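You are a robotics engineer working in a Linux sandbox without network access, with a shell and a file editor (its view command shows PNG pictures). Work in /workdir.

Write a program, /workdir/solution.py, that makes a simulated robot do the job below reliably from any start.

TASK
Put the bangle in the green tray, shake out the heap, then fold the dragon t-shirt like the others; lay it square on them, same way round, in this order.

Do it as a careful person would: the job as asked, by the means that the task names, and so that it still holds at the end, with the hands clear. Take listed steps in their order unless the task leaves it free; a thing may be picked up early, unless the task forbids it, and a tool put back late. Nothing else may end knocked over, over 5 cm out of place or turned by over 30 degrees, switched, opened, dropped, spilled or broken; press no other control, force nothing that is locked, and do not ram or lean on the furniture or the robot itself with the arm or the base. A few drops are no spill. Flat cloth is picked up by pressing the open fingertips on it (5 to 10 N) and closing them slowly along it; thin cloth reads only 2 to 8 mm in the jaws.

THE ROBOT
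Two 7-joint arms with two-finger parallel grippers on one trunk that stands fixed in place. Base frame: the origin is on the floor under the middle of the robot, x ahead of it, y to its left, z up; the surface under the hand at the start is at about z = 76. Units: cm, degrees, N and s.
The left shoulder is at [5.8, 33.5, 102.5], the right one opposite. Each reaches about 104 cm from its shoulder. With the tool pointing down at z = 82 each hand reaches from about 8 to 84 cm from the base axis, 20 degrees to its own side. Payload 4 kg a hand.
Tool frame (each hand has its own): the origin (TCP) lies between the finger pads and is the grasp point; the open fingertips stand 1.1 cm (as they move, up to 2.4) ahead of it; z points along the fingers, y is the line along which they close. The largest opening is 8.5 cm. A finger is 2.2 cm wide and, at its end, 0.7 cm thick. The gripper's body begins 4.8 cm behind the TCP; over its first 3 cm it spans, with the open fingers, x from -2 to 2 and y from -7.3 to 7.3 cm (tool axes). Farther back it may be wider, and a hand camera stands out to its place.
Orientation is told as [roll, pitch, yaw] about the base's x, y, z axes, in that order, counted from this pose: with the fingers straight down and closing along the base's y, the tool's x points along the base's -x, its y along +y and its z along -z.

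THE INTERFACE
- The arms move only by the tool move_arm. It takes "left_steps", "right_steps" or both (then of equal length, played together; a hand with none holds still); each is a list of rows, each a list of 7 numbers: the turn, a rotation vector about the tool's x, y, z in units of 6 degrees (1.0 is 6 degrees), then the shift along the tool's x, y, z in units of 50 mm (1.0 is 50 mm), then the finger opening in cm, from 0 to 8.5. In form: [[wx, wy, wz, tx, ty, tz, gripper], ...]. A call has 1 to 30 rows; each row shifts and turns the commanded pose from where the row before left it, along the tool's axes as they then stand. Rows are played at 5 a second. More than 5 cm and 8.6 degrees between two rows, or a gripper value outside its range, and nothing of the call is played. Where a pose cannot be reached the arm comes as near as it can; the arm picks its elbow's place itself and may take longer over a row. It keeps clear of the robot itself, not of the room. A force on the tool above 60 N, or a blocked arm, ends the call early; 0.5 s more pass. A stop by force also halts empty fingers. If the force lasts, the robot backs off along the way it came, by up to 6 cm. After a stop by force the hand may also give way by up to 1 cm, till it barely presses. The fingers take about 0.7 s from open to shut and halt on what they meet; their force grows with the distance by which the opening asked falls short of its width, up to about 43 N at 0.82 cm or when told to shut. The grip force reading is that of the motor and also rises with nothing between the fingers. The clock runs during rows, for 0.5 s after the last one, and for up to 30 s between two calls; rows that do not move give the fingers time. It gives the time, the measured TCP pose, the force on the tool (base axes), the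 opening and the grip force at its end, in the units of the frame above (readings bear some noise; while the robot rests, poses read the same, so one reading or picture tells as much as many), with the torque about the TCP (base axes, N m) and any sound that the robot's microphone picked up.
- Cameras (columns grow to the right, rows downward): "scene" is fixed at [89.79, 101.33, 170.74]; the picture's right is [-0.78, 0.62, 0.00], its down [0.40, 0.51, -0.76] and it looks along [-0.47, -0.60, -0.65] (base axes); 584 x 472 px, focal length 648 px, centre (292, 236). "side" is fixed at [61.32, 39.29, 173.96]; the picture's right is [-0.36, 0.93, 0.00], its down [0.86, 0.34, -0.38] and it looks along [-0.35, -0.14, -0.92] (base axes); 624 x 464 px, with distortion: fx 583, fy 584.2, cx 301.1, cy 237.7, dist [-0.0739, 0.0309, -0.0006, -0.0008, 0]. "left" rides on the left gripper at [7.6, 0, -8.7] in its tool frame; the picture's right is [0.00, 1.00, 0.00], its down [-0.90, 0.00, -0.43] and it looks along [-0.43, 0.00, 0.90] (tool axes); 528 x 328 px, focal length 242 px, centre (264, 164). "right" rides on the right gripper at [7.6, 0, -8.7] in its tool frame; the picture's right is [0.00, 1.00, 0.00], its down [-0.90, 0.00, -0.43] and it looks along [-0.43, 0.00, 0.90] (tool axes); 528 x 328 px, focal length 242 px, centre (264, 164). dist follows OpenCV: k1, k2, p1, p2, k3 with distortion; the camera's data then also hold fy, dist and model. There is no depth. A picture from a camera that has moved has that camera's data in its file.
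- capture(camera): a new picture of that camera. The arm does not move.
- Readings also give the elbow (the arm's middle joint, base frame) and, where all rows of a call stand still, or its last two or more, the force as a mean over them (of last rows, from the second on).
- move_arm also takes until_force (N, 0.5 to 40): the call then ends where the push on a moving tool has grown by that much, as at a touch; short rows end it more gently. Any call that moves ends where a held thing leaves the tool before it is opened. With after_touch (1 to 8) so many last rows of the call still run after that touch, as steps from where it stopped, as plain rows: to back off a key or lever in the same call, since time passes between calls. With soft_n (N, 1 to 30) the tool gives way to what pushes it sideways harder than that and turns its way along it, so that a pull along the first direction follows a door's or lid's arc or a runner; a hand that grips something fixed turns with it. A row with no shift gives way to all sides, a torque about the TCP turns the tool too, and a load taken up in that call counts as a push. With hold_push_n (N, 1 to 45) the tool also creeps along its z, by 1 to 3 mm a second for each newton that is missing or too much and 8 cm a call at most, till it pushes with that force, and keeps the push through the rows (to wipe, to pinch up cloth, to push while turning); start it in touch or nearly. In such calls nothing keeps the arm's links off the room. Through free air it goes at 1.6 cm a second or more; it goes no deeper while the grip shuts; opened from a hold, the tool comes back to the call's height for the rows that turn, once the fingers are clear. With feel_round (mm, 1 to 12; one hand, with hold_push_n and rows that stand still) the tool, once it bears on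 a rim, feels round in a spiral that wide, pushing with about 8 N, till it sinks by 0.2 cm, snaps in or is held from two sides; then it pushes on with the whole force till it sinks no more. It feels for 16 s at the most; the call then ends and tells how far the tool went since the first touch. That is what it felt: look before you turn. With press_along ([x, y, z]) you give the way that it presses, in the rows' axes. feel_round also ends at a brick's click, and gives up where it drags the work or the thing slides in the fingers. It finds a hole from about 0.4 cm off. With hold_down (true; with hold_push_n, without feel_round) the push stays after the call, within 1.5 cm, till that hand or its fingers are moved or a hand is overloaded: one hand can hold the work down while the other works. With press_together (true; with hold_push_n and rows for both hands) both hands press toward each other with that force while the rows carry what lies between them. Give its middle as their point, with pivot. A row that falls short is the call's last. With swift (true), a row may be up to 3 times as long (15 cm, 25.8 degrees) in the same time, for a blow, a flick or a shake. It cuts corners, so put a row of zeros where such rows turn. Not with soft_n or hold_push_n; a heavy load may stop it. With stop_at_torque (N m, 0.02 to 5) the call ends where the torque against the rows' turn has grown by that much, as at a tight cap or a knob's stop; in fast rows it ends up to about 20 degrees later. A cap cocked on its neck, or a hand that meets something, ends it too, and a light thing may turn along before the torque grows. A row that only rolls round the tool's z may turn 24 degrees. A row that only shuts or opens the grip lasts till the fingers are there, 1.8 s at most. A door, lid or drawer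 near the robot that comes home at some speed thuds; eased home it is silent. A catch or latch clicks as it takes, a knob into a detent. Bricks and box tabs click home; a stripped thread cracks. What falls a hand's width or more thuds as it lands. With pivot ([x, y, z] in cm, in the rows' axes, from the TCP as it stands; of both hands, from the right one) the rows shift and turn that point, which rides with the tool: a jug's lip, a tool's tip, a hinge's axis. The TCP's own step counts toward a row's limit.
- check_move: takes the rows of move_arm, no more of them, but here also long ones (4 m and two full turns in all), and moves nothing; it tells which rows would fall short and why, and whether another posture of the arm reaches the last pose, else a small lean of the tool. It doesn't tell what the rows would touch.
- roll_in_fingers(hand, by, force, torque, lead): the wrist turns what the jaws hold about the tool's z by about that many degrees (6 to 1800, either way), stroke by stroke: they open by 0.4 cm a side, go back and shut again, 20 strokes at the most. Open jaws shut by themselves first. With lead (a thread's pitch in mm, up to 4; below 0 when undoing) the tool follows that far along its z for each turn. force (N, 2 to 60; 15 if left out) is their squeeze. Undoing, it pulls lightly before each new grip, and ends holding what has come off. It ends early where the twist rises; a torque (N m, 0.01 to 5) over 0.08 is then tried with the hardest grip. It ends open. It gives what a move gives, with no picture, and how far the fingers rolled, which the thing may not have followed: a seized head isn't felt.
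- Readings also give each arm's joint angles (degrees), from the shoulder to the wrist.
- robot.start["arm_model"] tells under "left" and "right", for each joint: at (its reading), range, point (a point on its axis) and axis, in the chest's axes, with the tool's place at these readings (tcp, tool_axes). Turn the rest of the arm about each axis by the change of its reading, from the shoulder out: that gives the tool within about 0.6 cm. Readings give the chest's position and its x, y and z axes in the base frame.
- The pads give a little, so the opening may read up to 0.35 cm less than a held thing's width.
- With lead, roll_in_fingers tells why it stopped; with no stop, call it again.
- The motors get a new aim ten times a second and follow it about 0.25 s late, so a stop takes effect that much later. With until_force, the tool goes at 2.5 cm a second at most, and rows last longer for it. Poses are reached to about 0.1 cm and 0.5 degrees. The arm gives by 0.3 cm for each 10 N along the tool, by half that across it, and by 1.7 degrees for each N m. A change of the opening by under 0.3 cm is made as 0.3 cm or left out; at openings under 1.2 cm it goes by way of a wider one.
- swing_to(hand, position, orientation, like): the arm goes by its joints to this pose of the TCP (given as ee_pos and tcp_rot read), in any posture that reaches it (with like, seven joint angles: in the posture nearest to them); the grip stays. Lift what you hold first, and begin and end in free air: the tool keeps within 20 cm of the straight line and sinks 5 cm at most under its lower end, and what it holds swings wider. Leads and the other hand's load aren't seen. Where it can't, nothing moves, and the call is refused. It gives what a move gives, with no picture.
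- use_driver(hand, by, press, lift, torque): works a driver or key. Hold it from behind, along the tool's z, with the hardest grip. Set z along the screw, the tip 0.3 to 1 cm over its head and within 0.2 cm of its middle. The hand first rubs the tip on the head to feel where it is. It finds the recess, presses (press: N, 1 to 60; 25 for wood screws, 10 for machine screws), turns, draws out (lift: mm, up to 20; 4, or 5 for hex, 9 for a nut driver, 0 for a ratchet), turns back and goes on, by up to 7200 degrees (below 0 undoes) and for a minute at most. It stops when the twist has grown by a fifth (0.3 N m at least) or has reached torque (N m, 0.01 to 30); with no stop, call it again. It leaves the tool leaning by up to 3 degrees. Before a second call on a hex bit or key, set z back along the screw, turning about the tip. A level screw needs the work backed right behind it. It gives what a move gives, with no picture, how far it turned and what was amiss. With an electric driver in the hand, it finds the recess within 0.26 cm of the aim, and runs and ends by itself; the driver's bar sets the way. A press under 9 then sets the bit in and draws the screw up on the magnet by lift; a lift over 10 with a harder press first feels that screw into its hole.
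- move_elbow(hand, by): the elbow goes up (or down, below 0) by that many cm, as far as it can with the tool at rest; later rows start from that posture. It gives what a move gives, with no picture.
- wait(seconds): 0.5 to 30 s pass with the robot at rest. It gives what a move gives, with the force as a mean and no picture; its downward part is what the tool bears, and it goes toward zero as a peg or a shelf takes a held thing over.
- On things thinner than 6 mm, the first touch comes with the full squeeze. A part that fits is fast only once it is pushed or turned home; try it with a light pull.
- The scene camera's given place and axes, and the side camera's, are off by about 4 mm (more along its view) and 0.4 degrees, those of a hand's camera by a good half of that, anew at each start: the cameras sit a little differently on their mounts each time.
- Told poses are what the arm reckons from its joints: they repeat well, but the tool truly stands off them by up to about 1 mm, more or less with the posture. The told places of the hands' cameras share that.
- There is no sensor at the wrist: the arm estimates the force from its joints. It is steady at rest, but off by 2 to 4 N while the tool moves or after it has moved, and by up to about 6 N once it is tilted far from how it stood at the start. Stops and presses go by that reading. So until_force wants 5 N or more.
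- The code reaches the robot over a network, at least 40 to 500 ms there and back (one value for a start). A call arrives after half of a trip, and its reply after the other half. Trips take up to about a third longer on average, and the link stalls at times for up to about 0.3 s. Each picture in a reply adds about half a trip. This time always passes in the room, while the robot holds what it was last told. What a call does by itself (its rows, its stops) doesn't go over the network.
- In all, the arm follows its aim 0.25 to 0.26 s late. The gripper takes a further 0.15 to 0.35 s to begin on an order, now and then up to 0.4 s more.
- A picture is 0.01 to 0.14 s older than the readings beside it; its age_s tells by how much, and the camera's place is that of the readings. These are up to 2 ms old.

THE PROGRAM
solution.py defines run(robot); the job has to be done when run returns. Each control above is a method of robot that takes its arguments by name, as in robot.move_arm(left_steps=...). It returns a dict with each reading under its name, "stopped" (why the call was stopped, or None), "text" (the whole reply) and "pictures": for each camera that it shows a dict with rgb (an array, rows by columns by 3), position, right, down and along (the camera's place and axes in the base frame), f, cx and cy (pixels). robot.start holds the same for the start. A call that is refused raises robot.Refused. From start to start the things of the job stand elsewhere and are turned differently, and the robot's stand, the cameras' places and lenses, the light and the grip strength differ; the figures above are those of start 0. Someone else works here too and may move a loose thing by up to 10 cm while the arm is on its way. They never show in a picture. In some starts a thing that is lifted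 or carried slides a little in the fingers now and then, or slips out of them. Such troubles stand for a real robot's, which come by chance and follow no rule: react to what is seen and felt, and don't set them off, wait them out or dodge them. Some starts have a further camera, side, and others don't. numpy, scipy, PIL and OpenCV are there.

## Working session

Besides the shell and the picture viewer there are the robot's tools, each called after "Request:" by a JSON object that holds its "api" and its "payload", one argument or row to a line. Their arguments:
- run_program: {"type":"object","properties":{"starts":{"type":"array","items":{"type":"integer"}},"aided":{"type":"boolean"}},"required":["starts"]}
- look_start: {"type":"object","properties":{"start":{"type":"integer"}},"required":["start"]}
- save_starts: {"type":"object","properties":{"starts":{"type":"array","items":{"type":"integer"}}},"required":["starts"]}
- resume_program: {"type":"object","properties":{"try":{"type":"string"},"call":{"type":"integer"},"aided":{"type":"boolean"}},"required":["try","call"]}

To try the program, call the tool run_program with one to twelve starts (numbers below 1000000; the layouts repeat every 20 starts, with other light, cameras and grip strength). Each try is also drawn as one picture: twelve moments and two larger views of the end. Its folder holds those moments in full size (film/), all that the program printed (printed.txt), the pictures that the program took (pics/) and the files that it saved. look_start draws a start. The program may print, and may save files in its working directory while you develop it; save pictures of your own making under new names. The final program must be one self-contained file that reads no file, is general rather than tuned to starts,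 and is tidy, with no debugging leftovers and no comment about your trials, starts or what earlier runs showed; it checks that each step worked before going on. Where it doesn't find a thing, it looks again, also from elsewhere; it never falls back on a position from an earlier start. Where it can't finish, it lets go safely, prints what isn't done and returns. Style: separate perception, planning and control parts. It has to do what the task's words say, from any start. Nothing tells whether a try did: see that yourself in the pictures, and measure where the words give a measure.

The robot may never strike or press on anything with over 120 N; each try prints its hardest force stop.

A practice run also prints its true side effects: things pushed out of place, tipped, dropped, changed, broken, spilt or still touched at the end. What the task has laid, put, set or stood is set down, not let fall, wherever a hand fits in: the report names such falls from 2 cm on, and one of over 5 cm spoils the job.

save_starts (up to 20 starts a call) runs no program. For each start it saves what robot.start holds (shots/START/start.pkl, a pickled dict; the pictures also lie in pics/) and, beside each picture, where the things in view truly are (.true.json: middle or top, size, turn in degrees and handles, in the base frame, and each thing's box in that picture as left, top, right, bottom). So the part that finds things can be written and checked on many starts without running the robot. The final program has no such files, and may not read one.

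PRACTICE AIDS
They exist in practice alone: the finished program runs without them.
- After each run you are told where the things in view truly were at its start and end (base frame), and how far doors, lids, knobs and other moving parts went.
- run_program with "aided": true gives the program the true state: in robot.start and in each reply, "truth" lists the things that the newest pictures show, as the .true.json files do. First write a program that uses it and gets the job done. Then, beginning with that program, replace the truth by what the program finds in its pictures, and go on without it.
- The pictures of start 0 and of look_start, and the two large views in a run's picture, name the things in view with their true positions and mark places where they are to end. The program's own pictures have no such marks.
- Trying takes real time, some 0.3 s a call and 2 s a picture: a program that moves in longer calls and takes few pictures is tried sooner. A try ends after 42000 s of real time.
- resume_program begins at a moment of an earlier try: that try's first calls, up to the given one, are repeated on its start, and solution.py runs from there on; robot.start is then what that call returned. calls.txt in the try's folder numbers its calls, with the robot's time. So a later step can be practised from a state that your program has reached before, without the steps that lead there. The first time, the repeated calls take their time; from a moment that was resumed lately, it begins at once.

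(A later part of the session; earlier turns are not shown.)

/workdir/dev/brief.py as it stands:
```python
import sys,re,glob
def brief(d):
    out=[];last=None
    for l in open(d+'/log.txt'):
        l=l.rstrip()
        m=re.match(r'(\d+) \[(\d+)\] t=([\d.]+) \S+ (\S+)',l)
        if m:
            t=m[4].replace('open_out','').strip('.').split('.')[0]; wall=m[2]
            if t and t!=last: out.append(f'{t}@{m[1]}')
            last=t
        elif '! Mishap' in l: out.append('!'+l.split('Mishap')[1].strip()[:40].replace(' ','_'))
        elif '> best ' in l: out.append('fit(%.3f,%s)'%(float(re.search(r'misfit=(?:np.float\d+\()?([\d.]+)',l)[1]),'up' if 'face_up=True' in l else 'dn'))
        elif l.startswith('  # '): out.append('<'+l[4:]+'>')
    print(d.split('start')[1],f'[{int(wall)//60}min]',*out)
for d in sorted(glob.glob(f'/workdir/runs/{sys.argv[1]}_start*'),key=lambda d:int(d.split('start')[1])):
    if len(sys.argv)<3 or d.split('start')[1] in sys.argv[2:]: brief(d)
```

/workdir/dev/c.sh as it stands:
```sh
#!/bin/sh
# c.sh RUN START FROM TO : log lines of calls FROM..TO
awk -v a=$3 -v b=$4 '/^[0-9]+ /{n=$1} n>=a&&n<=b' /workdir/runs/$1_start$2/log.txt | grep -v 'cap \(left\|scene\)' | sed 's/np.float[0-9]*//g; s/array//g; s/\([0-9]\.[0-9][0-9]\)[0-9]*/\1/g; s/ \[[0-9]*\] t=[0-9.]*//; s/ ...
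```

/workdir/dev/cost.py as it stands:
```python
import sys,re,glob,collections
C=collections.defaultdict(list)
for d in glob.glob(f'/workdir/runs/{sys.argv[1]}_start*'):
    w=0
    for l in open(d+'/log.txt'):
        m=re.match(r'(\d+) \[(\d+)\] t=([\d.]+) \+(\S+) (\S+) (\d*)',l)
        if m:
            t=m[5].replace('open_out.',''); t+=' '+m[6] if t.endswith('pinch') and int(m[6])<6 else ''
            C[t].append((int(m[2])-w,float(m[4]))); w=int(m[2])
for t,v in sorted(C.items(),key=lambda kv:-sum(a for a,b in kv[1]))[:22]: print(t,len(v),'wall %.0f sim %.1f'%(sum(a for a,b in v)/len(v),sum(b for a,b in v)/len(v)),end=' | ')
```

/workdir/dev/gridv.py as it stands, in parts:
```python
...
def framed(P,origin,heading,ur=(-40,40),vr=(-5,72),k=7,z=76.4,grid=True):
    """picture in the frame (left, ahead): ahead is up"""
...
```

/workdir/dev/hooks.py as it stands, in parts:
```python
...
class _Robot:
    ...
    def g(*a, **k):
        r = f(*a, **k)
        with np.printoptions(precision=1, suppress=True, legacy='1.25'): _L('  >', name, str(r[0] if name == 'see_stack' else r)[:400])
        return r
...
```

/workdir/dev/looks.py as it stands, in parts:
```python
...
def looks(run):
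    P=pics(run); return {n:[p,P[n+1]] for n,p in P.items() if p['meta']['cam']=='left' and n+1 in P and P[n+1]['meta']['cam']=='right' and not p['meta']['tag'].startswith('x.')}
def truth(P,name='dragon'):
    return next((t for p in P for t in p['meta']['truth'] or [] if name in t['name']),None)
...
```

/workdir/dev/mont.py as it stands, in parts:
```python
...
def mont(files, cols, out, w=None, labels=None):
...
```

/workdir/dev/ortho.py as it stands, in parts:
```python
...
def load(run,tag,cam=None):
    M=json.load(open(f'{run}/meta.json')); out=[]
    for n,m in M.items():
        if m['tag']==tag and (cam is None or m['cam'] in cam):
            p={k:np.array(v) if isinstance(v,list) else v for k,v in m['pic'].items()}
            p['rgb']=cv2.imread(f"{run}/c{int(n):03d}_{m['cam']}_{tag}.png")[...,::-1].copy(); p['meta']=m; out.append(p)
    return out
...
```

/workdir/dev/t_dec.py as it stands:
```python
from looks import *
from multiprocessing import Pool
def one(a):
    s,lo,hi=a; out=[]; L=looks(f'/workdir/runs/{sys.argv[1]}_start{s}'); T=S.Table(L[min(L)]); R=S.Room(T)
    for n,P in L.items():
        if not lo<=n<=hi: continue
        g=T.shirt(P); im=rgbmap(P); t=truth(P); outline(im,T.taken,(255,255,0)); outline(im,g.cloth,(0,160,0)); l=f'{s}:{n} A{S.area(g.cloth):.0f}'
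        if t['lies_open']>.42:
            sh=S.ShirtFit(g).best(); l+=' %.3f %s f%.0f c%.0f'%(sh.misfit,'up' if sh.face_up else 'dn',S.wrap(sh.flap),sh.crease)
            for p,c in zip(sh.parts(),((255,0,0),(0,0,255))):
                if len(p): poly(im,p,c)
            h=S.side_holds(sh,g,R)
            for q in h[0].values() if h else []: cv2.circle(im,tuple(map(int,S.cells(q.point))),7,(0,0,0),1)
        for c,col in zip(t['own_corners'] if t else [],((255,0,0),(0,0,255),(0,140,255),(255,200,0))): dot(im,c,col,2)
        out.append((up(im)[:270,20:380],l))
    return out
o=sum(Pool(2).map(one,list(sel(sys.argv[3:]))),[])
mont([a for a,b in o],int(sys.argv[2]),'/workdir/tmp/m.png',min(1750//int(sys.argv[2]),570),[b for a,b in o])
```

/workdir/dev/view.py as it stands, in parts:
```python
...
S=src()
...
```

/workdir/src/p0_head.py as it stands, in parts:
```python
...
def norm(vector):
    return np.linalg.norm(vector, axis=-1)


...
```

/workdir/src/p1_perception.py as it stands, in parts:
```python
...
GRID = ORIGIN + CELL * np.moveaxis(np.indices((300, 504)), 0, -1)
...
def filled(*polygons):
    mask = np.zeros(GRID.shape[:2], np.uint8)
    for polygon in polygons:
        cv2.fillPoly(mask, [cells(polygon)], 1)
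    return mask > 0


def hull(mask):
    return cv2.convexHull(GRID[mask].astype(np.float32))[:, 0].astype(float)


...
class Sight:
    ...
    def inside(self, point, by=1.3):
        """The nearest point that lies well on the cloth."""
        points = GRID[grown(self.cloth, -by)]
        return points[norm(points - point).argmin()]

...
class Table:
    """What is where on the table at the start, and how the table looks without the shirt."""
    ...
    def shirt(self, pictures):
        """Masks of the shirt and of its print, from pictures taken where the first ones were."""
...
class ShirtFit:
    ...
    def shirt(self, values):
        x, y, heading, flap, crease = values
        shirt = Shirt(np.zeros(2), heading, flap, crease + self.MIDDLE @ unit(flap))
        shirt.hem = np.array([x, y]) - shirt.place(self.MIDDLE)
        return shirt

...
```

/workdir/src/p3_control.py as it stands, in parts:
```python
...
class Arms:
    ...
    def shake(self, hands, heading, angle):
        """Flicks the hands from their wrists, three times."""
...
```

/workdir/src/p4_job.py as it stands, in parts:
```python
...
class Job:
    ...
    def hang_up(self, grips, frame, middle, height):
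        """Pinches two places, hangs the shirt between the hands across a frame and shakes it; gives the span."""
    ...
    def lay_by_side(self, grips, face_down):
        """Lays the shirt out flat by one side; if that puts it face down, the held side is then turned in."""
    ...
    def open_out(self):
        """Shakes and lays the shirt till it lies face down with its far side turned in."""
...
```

View /workdir/tmp/m.png

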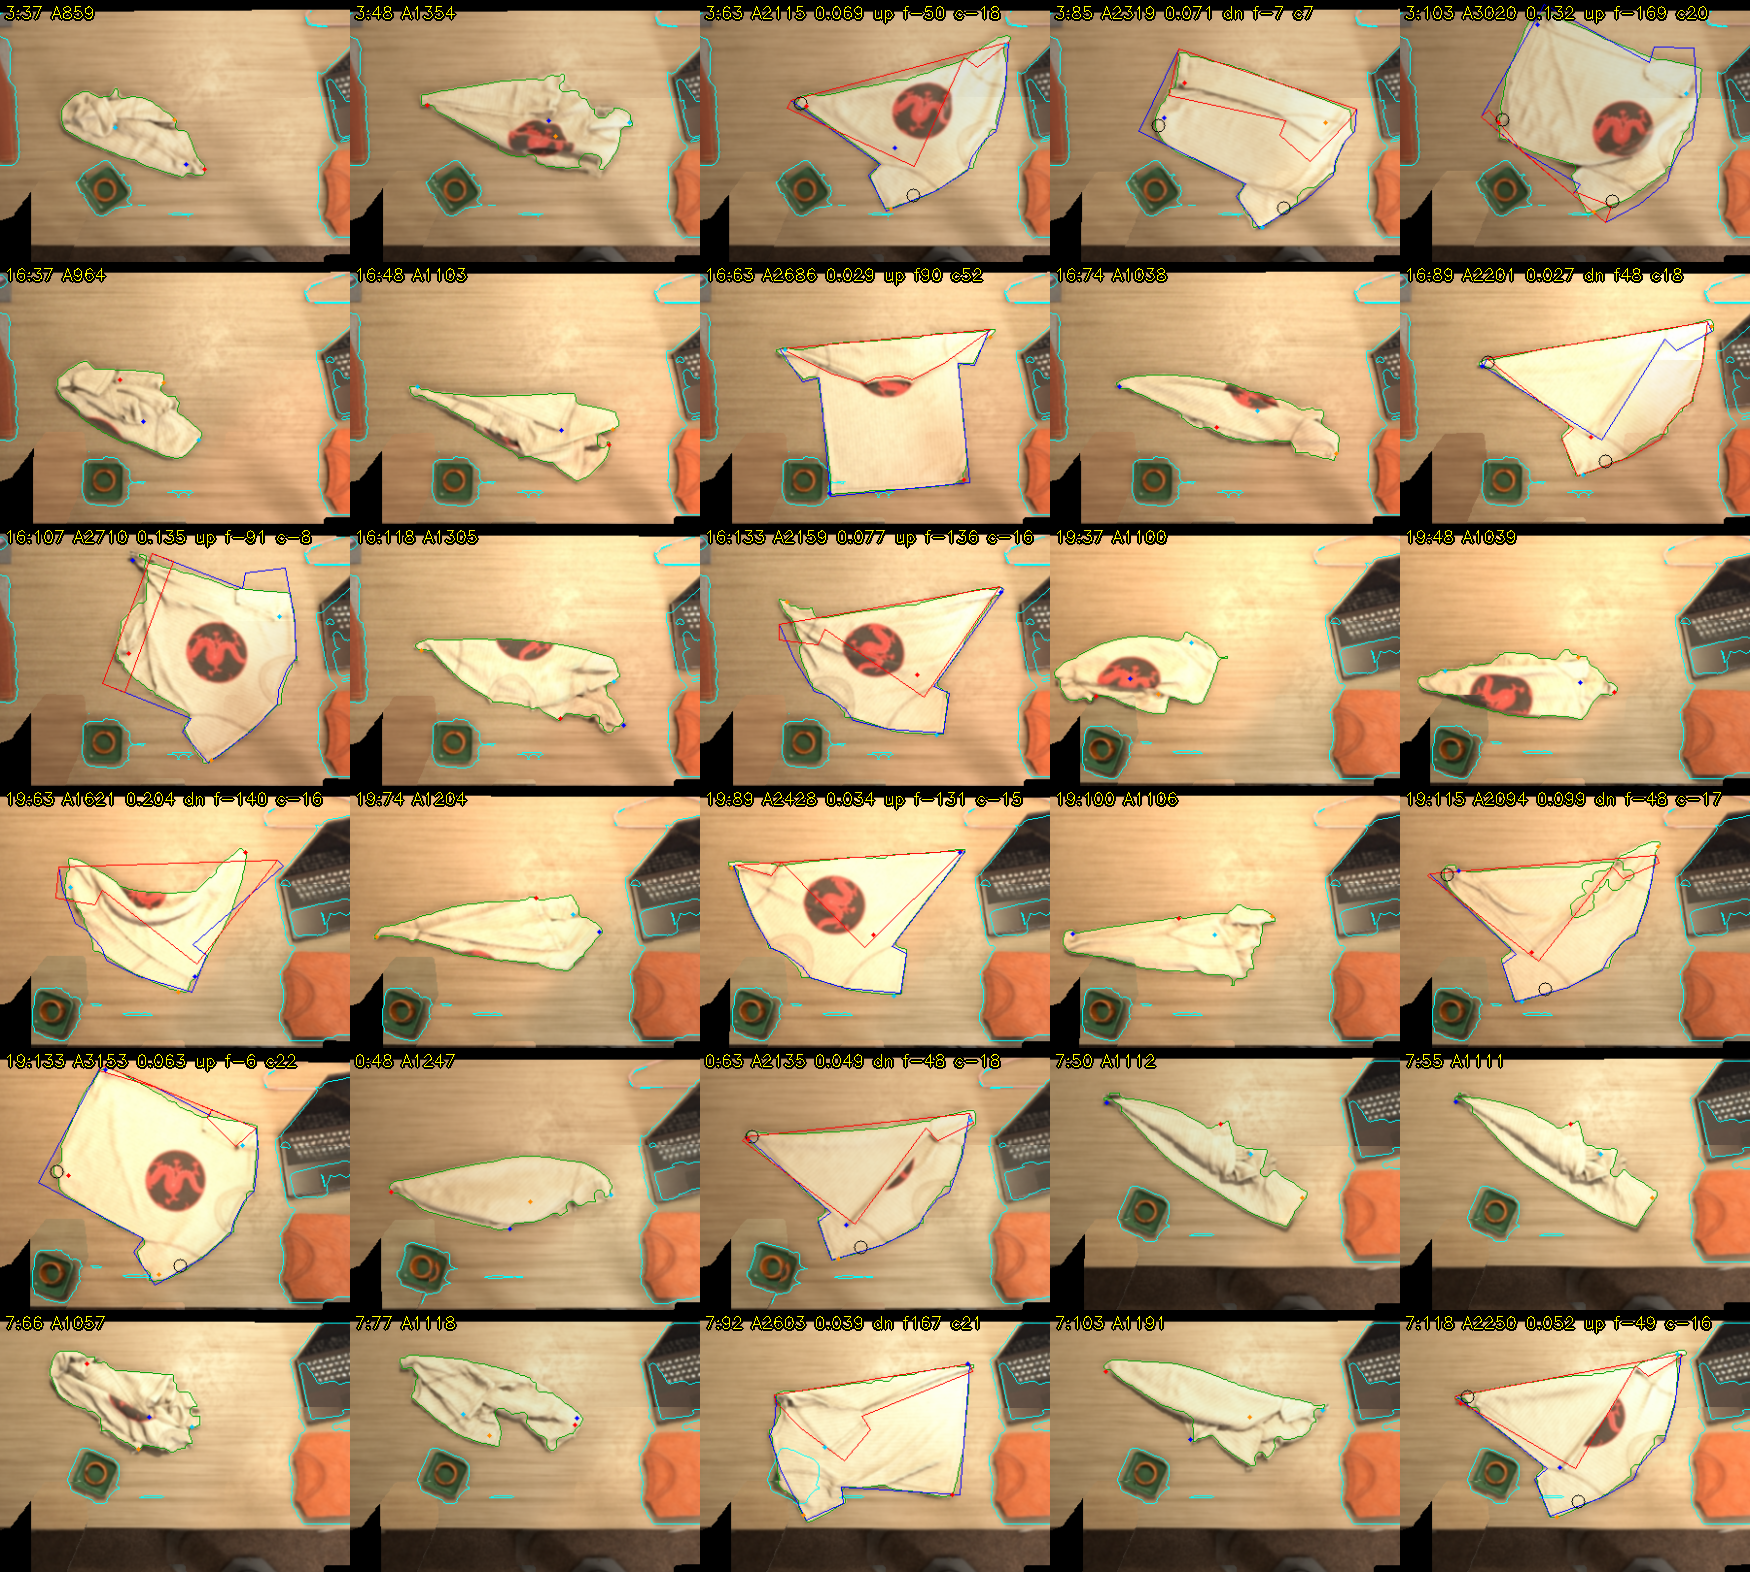

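```bash
cd /workdir && W=140 dev/c.sh 007 16 90 106; grep -h 'lay_by_side.hang_up.stretch' runs/007_start*/log.txt | sed 's/ q\[[^]]*\]//g' | awk '{print $1,$6,$8,$9,$11,$12,$13}' | tr '\n' '|'; python3 - <<'EOF'
import sys,glob,cv2; sys.path.insert(0,'dev'); from mont import mont
fs=[]
for s,k in ((16,0),(19,0),(19,1),(5,0),(3,1),(3,4)):
    fs+=[sorted(glob.glob(f'runs/007_start{s}/c*_{c}_x.open_out.lay_by_side.hang_up.shake.png'))[k] for c in ('scene','left')]
mont(fs,4,'tmp/m.png',430,[f[14:24] for f in fs])
EOF
```

```text
90 cap right open_out ([[75.9,55.1,77.5],[51.6,17.6,77.8],[89.8,-23.6,77.3],[38.5,20.4,76.1]],0.63)
  > best Shirt(hem=([99.9,39. ]),heading=228.94,flap=309.51,crease=-18.44,misfit=0.03,face_up=False)
  > side_holds ({'left': Pose(point=([77.3,52.7,76. ]),yaw=48.39,lean=([4. ,4.5])),'right': Pose(point=([43.,14.,76.]),yaw=48.39,lean=([0.,0
  > best_frame Shirt(hem=([76.,44.]),heading=-105
91 +7.0 lay_by_side.hang_up.pinch 8 l[77.2,52.2,82.3] F[-1,0,-1] g4.49 r[43.1,14.0,82.5] F[2,0,0] g4.52 
92 +1.5 lay_by_side.hang_up.pinch 3 l[77.2,52.5,78.3] F[0,0,1] g4.49 r[43.0,14.0,78.4] F[2,2,7] g4.56 
93 +11.8 lay_by_side.hang_up.pinch 5 l[77.2,52.6,78.5] F[-1,1,5] g0.43 r[43.2,14.2,78.6] F[2,2,9] g0.39 
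94 +3.5 lay_by_side.hang_up 13 l[34.1,47.0,142.5] F[1,-1,-3] g0.43 r[24.1,3.9,142.5] F[1,2,-5] g0.39 
95 +3.5 lay_by_side.hang_up.stretch 14 l[35.7,53.1,142.5] F[0,-3,-3] g0.43 r[22.6,-2.4,142.5] F[3,5,-5] g0.35 
96 +1.0 lay_by_side.hang_up 1 l[35.8,52.4,143.0] F[-1,-1,-3] g0.43 r[22.1,-1.4,142.8] F[1,3,-4] g0.35 
97 +3.1 lay_by_side.hang_up.shake 12 l[35.8,52.3,143.1] F[0,-2,-3] g0.43 r[22.1,-1.4,142.9] F[3,4,-2] g0.35 
100 cap right x.lay_by_side.hang_up.shake ([[37.4,54.9,141.6],[33.3,43.9,104.1],[30.6,11.7,79.8],[21.5,1.9,135.1]],0.12)
101 +6.3 lay_by_side 20 l[96.1,37.1,78.6] F[1,0,-1] g0.43 r[85.1,-16.7,79.1] F[2,3,3] g0.35 
104 cap right x.lay_by_side ([[98.2,39.1,76.7],[67.5,39.0,78.7],[30.6,10.8,76.2],[79.9,-14.1,77.0]],0.77)
105 +3.3 lay_by_side.release 3 l[96.3,37.1,85.9] F[1,2,-2] g3.51 r[85.1,-16.6,85.3] F[-1,0,-2] g3.47 
106 +3.8 open_out 8 l[56.6,30.1,136.8] F[0,1,-2] g8.5 r[27.9,-3.9,135.8] F[0,0,0] g8.46 
99 14 F[0,-4,-2] g0.3 F[-3,3,-2] g0.33 |95 14 F[0,-3,-3] g0.43 F[3,5,-5] g0.35 |121 14 F[-1,-4,-1] g0.49 F[-1,2,0] g0.23 |139 14 F[-2,-3,-3] g0.26 F[-1,0,0] g0.36 |71 14 F[0,-3,0] g0.37 F[0,4,-2] g0.37 |93 14 F[0,0,0] g0.31 F[0,5,-1] g0.44 |111 14 F[0,0,-1] g0.41 F[1,4,-1] g0.37 |133 14 F[-1,-2,0] g0.41 F[1,6,-2] g0.37 |69 14 F[-1,-3,1] g0.48 F[0,1,-2] g0.36 |91 14 F[-1,-2,0] g0.43 F[0,1,-2] g0.41 |109 14 F[-3,-5,0] g0.41 F[1,4,-3] g0.55 stopped|127 14 F[-1,-4,1] g0.53 F[0,2,-2] g0.41 stopped|145 14 F[0,-3,0] g0.31 F[-1,0,-2] g0.41 |69 14 F[-2,-4,-1] g0.25 F[2,3,-2] g0.32 |87 14 F[-2,-2,0] g0.44 F[3,1,-1] g0.4 |109 14 F[-2,-4,-1] g0.36 F[1,3,-1] g0.36 |127 14 F[-2,-2,-1] g0.44 F[2,2,-2] g0.32 |149 14 F[-2,-4,-1] g0.47 F[2,3,-2] g0.36 |
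```

View /workdir/tmp/m.png

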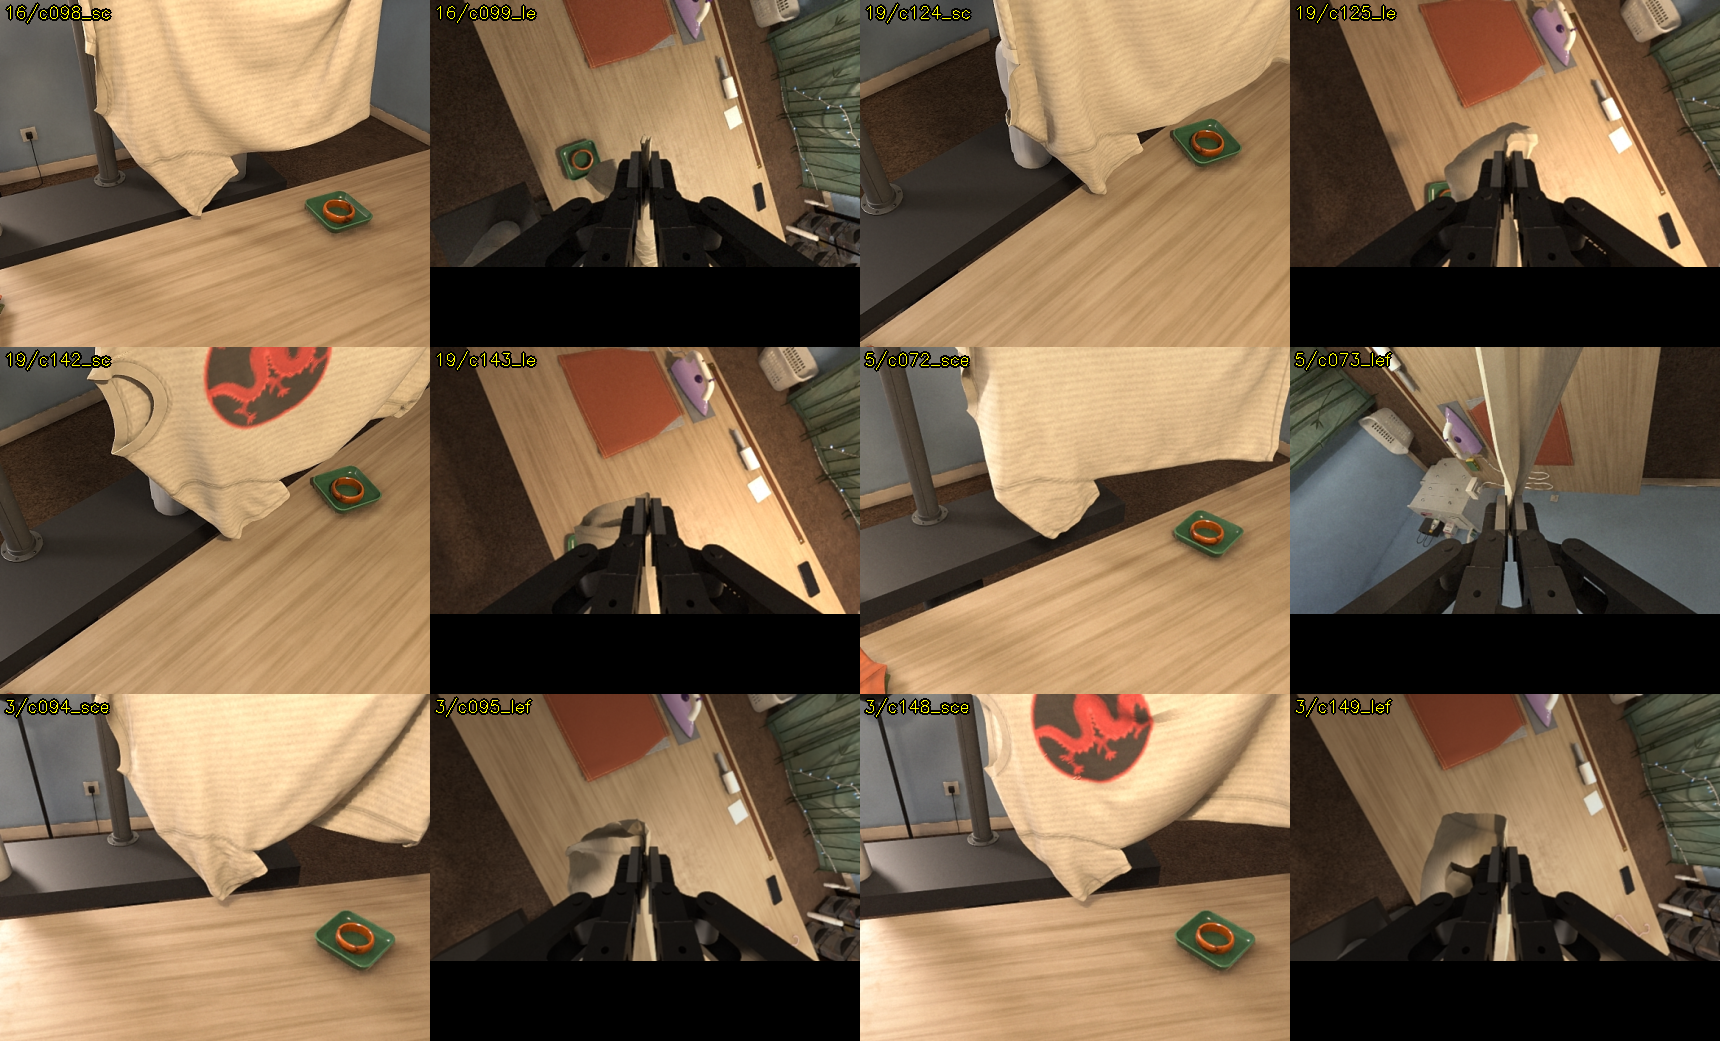

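```bash
cd /workdir/dev && cat > t_hang.py <<'EOF'
import json,sys,glob,numpy as np
for d in sorted(glob.glob(f'/workdir/runs/{sys.argv[1]}_start*'),key=lambda d:int(d.split('start')[1])):
    M=json.load(open(d+'/meta.json')); o=[]
    for n,m in M.items():
        if m['tag'].endswith('shake') and m['cam']=='left':
            t=[t for k in(-1,0,1) for t in M[str(int(n)+k)]['truth'] if 'dragon' in t['name']]
            if not t: continue
            tips=[]
            for p in (m['pic'],M[str(int(n)+1)]['pic']):
                a,dn=np.array(p['along']),np.array(p['down']); z=.903*a-.43*dn; x=-.43*a-.903*dn; tips.append(p['position']-7.6*x+11.1*z)
            c=np.array(t[0]['own_corners']); dist=np.linalg.norm(c[:2,None]-tips,axis=-1); k,h=np.unravel_index(dist.argmin(),(2,2))
            o.append('%s%s:%s%.1f hem%.0f span%.0f'%('S' if 'spread' in m['tag'] else 'L',n,'lr'[h],dist.min(),np.linalg.norm(c[0]-c[1]),np.linalg.norm(tips[0]-tips[1])))
    print(d.split('start')[1],*o,sep=' | ')
EOF
python3 t_hang.py 007
```

```text
0 | S58:l0.8 hem46 span77
1
2 | S60:l0.4 hem45 span76 | L75:l0.2 hem43 span58 | L97:l0.8 hem45 span56 | L115:l1.1 hem44 span57 | L137:l0.6 hem41 span57
3 | S58:l1.5 hem41 span74 | L73:l2.3 hem47 span53 | L95:l3.0 hem38 span55 | L113:l1.6 hem38 span56 | L131:l1.7 hem38 span57 | L149:l0.9 hem35 span51
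5 | S58:l1.7 hem46 span73 | L73:l2.2 hem48 span58 | L91:l2.5 hem39 span58 | L113:l2.8 hem43 span57 | L131:l0.3 hem41 span57 | L153:l1.4 hem42 span57
7 | S87:r2.0 hem45 span67 | S113:l0.6 hem43 span75
8
10 | S58:r1.6 hem47 span71
12 | S62:r2.2 hem32 span75 | S88:l3.0 hem44 span73 | L103:l2.0 hem44 span58
16 | S58:l52.7 hem45 span74 | S84:l1.1 hem46 span80 | L99:l1.9 hem38 span55 | S128:r1.7 hem26 span76
18
19 | S58:r0.5 hem44 span60 | S84:r1.1 hem46 span78 | S110:l4.3 hem36 span74 | L125:l2.4 hem41 span54 | L143:l3.8 hem37 span56
```

```bash
cd /workdir/dev && python3 - <<'EOF'
from gridv import *
ims=[];lab=[]
for s,n,k in((16,89,0),(16,107,0),(16,107,1),(16,133,0),(3,63,None),(3,85,0),(3,103,None),(3,103,0),(19,100,0),(19,115,0),(19,133,0),(19,133,1)):
    P=looks(f'/workdir/runs/007_start{s}')[n]; t=truth(P); o=t['own_corners'][k][:2] if k is not None else ((72,12) if n==63 else (60,12)); r=14 if k is not None else 21
    im,_=framed(P,o,0,(-r,r),(-r,r),210//r,grid=False); g=im.astype(float); im=np.clip(g+1.2*(g-cv2.GaussianBlur(g,(0,0),25))-25,0,255).astype(np.uint8); ims.append(im); lab.append(f'{s}:{n} c{k}')
mont(ims,4,'/workdir/tmp/m.png',None,lab)
EOF
```

```text
(no output)
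```

View /workdir/tmp/m.png

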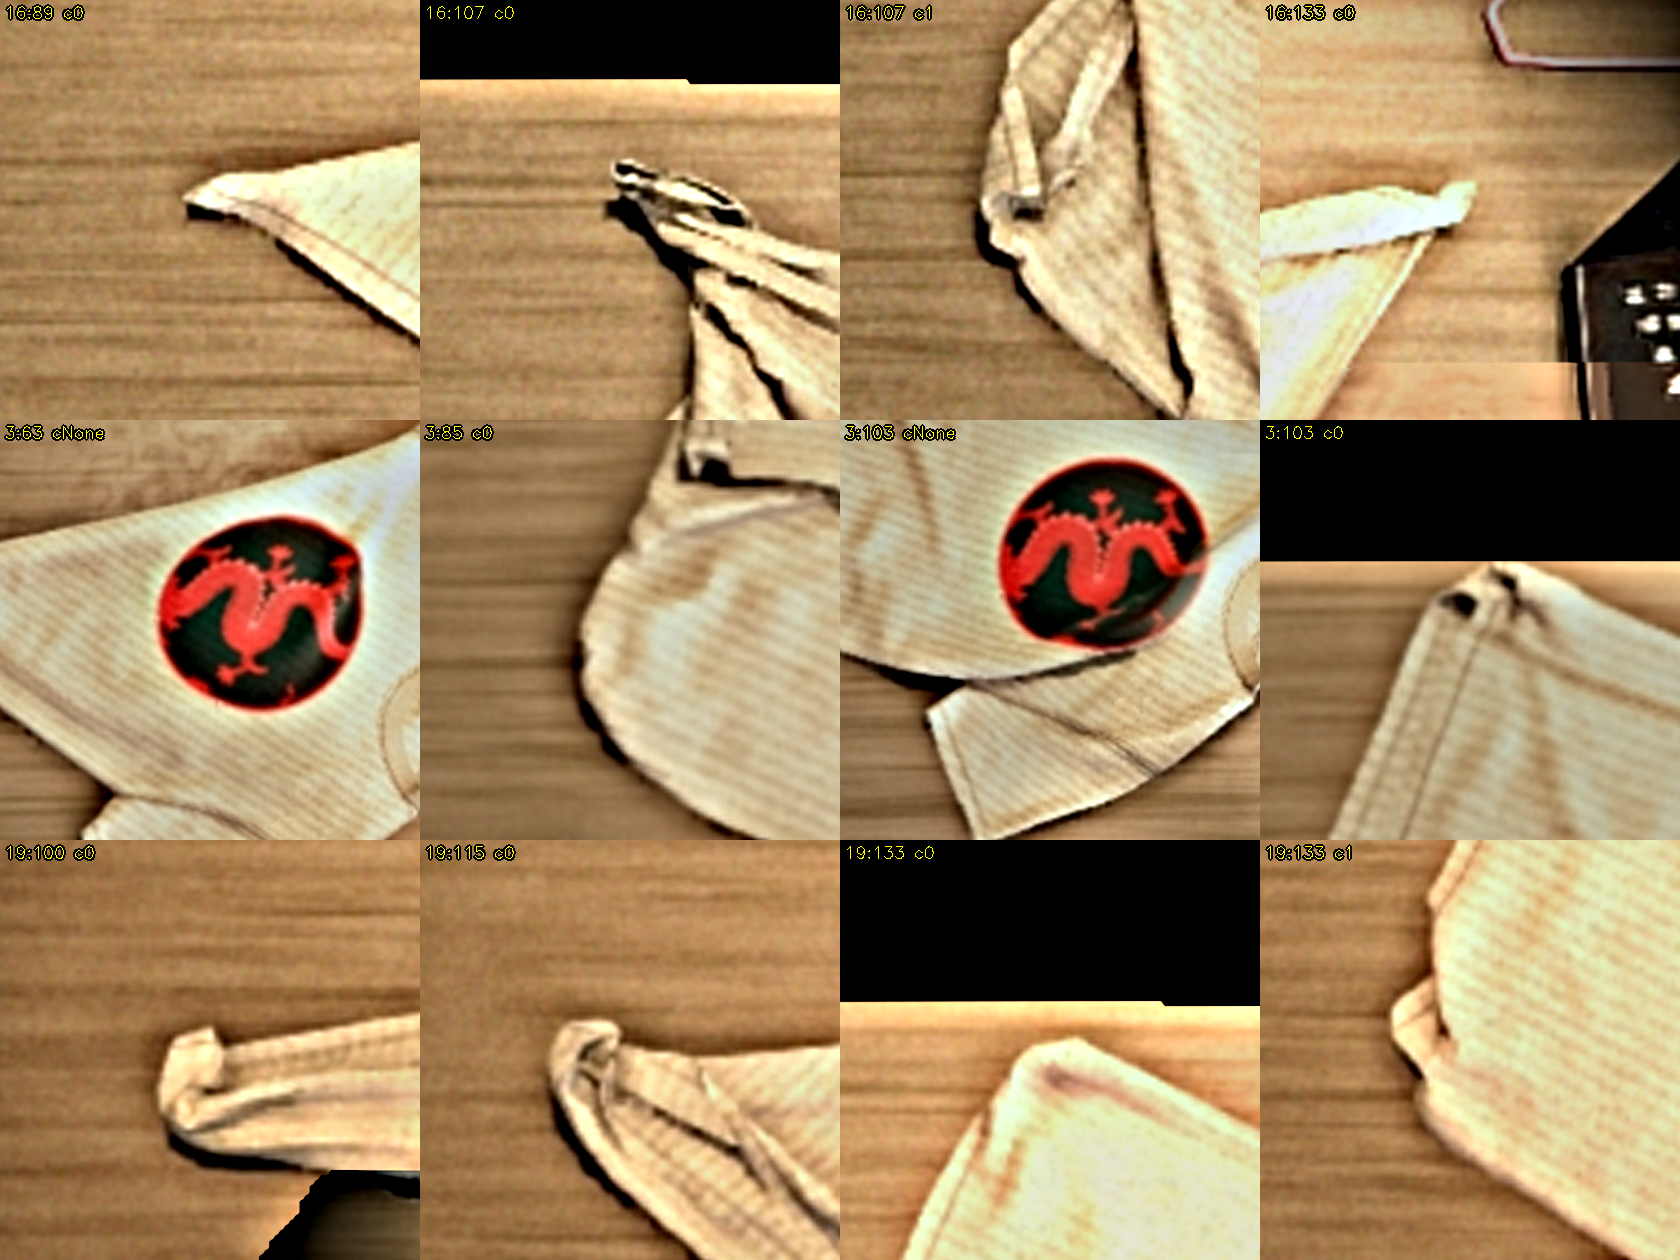

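```bash
cd /workdir
grep -h 'take_heap.set' runs/007_start*/log.txt | awk '{print $7,$9}' | tr '\n' ' '; cd dev; python3 - <<'EOF'
from gridv import *
ims=[];lab=[]
for s in (0,2,3,5,7,8,10,12,16,19):
    L=looks(f'/workdir/runs/007_start{s}'); P=L[min(L)]; t=truth(P); o=np.array(t['centre'][:2]); T=S.Table(P); g=T.shirt(L[sorted(L)[1]])
    im,to=framed(P,o,0,(-21,21),(-21,21),8,z=77,grid=False); f=lambda p:to((np.array(p)[...,:2]-o)[...,::-1])
    for c,col in zip(t['own_corners']+[t['neck']],((255,0,0),(0,0,255),(0,140,255),(255,200,0),(0,0,0))): cv2.circle(im,tuple(map(int,f(c))),4,col,-1)
    cs=cv2.findContours(g.cloth.astype(np.uint8),cv2.RETR_LIST,cv2.CHAIN_APPROX_NONE)[0][0][:,0,::-1]*S.CELL+S.ORIGIN; cv2.polylines(im,[f(cs)],True,(0,150,0))
    cv2.drawMarker(im,tuple(map(int,f(g.inside(S.GRID[S.filled(S.hull(g.cloth))].mean(0))))),(255,0,255),0,14,2)
    ims.append(im); lab.append(s)
mont(ims,5,'/workdir/tmp/m.png',None,lab)
for s in range(20):
    t=[t for t in json.load(open(f'/workdir/shots/{s}/pics/000_scene.true.json'))['things'] if 'dragon' in t['name']][0]; print(s,S.norm(np.array(t['own_corners'])-t['centre']).round().astype(int),end=' ')
EOF
```

```text
l[46.2,9.8,86.4] g0.72 l[45.2,4.9,86.4] g0.77 l[60.0,15.2,86.4] g0.7 l[64.6,25.3,86.5] g0.0 l[64.7,25.4,82.4] g0.0 l[64.6,25.4,78.8] g0.0 l[64.8,25.6,86.3] g0.0 l[64.7,25.3,82.4] g0.0 l[64.6,25.4,78.9] g0.0 l[45.0,0.1,86.4] g0.9 l[45.4,15.1,86.4] g0.82 l[56.9,-0.5,86.4] g0.71 l[49.0,-0.6,86.4] g0.67 l[48.8,4.5,86.5] g0.72 l[60.8,10.3,86.4] g0.64 l[74.2,25.8,86.6] g0.0 l[74.3,26.0,82.4] g0.41 l[58.1,13.7,86.4] g0.76 0 [12  7 14  9] 1 [12  7 13  9] 2 [12  7 14  9] 3 [12  7 13  9] 4 [12  7 13  9] 5 [12  7 13  9] 6 [15  4 12 11] 7 [12  7 14  9] 8 [12  7 14  9] 9 [12  7 13  9] 10 [15  4 12 11] 11 [15  4 12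 11] 12 [15  4 12 11] 13 [12  7 13  9] 14 [15  4 12 11] 15 [12  7 14  9] 16 [15  4 12 11] 17 [15  4 12 11] 18 [12  7 13  9] 19 [15  4 12 11] 
```

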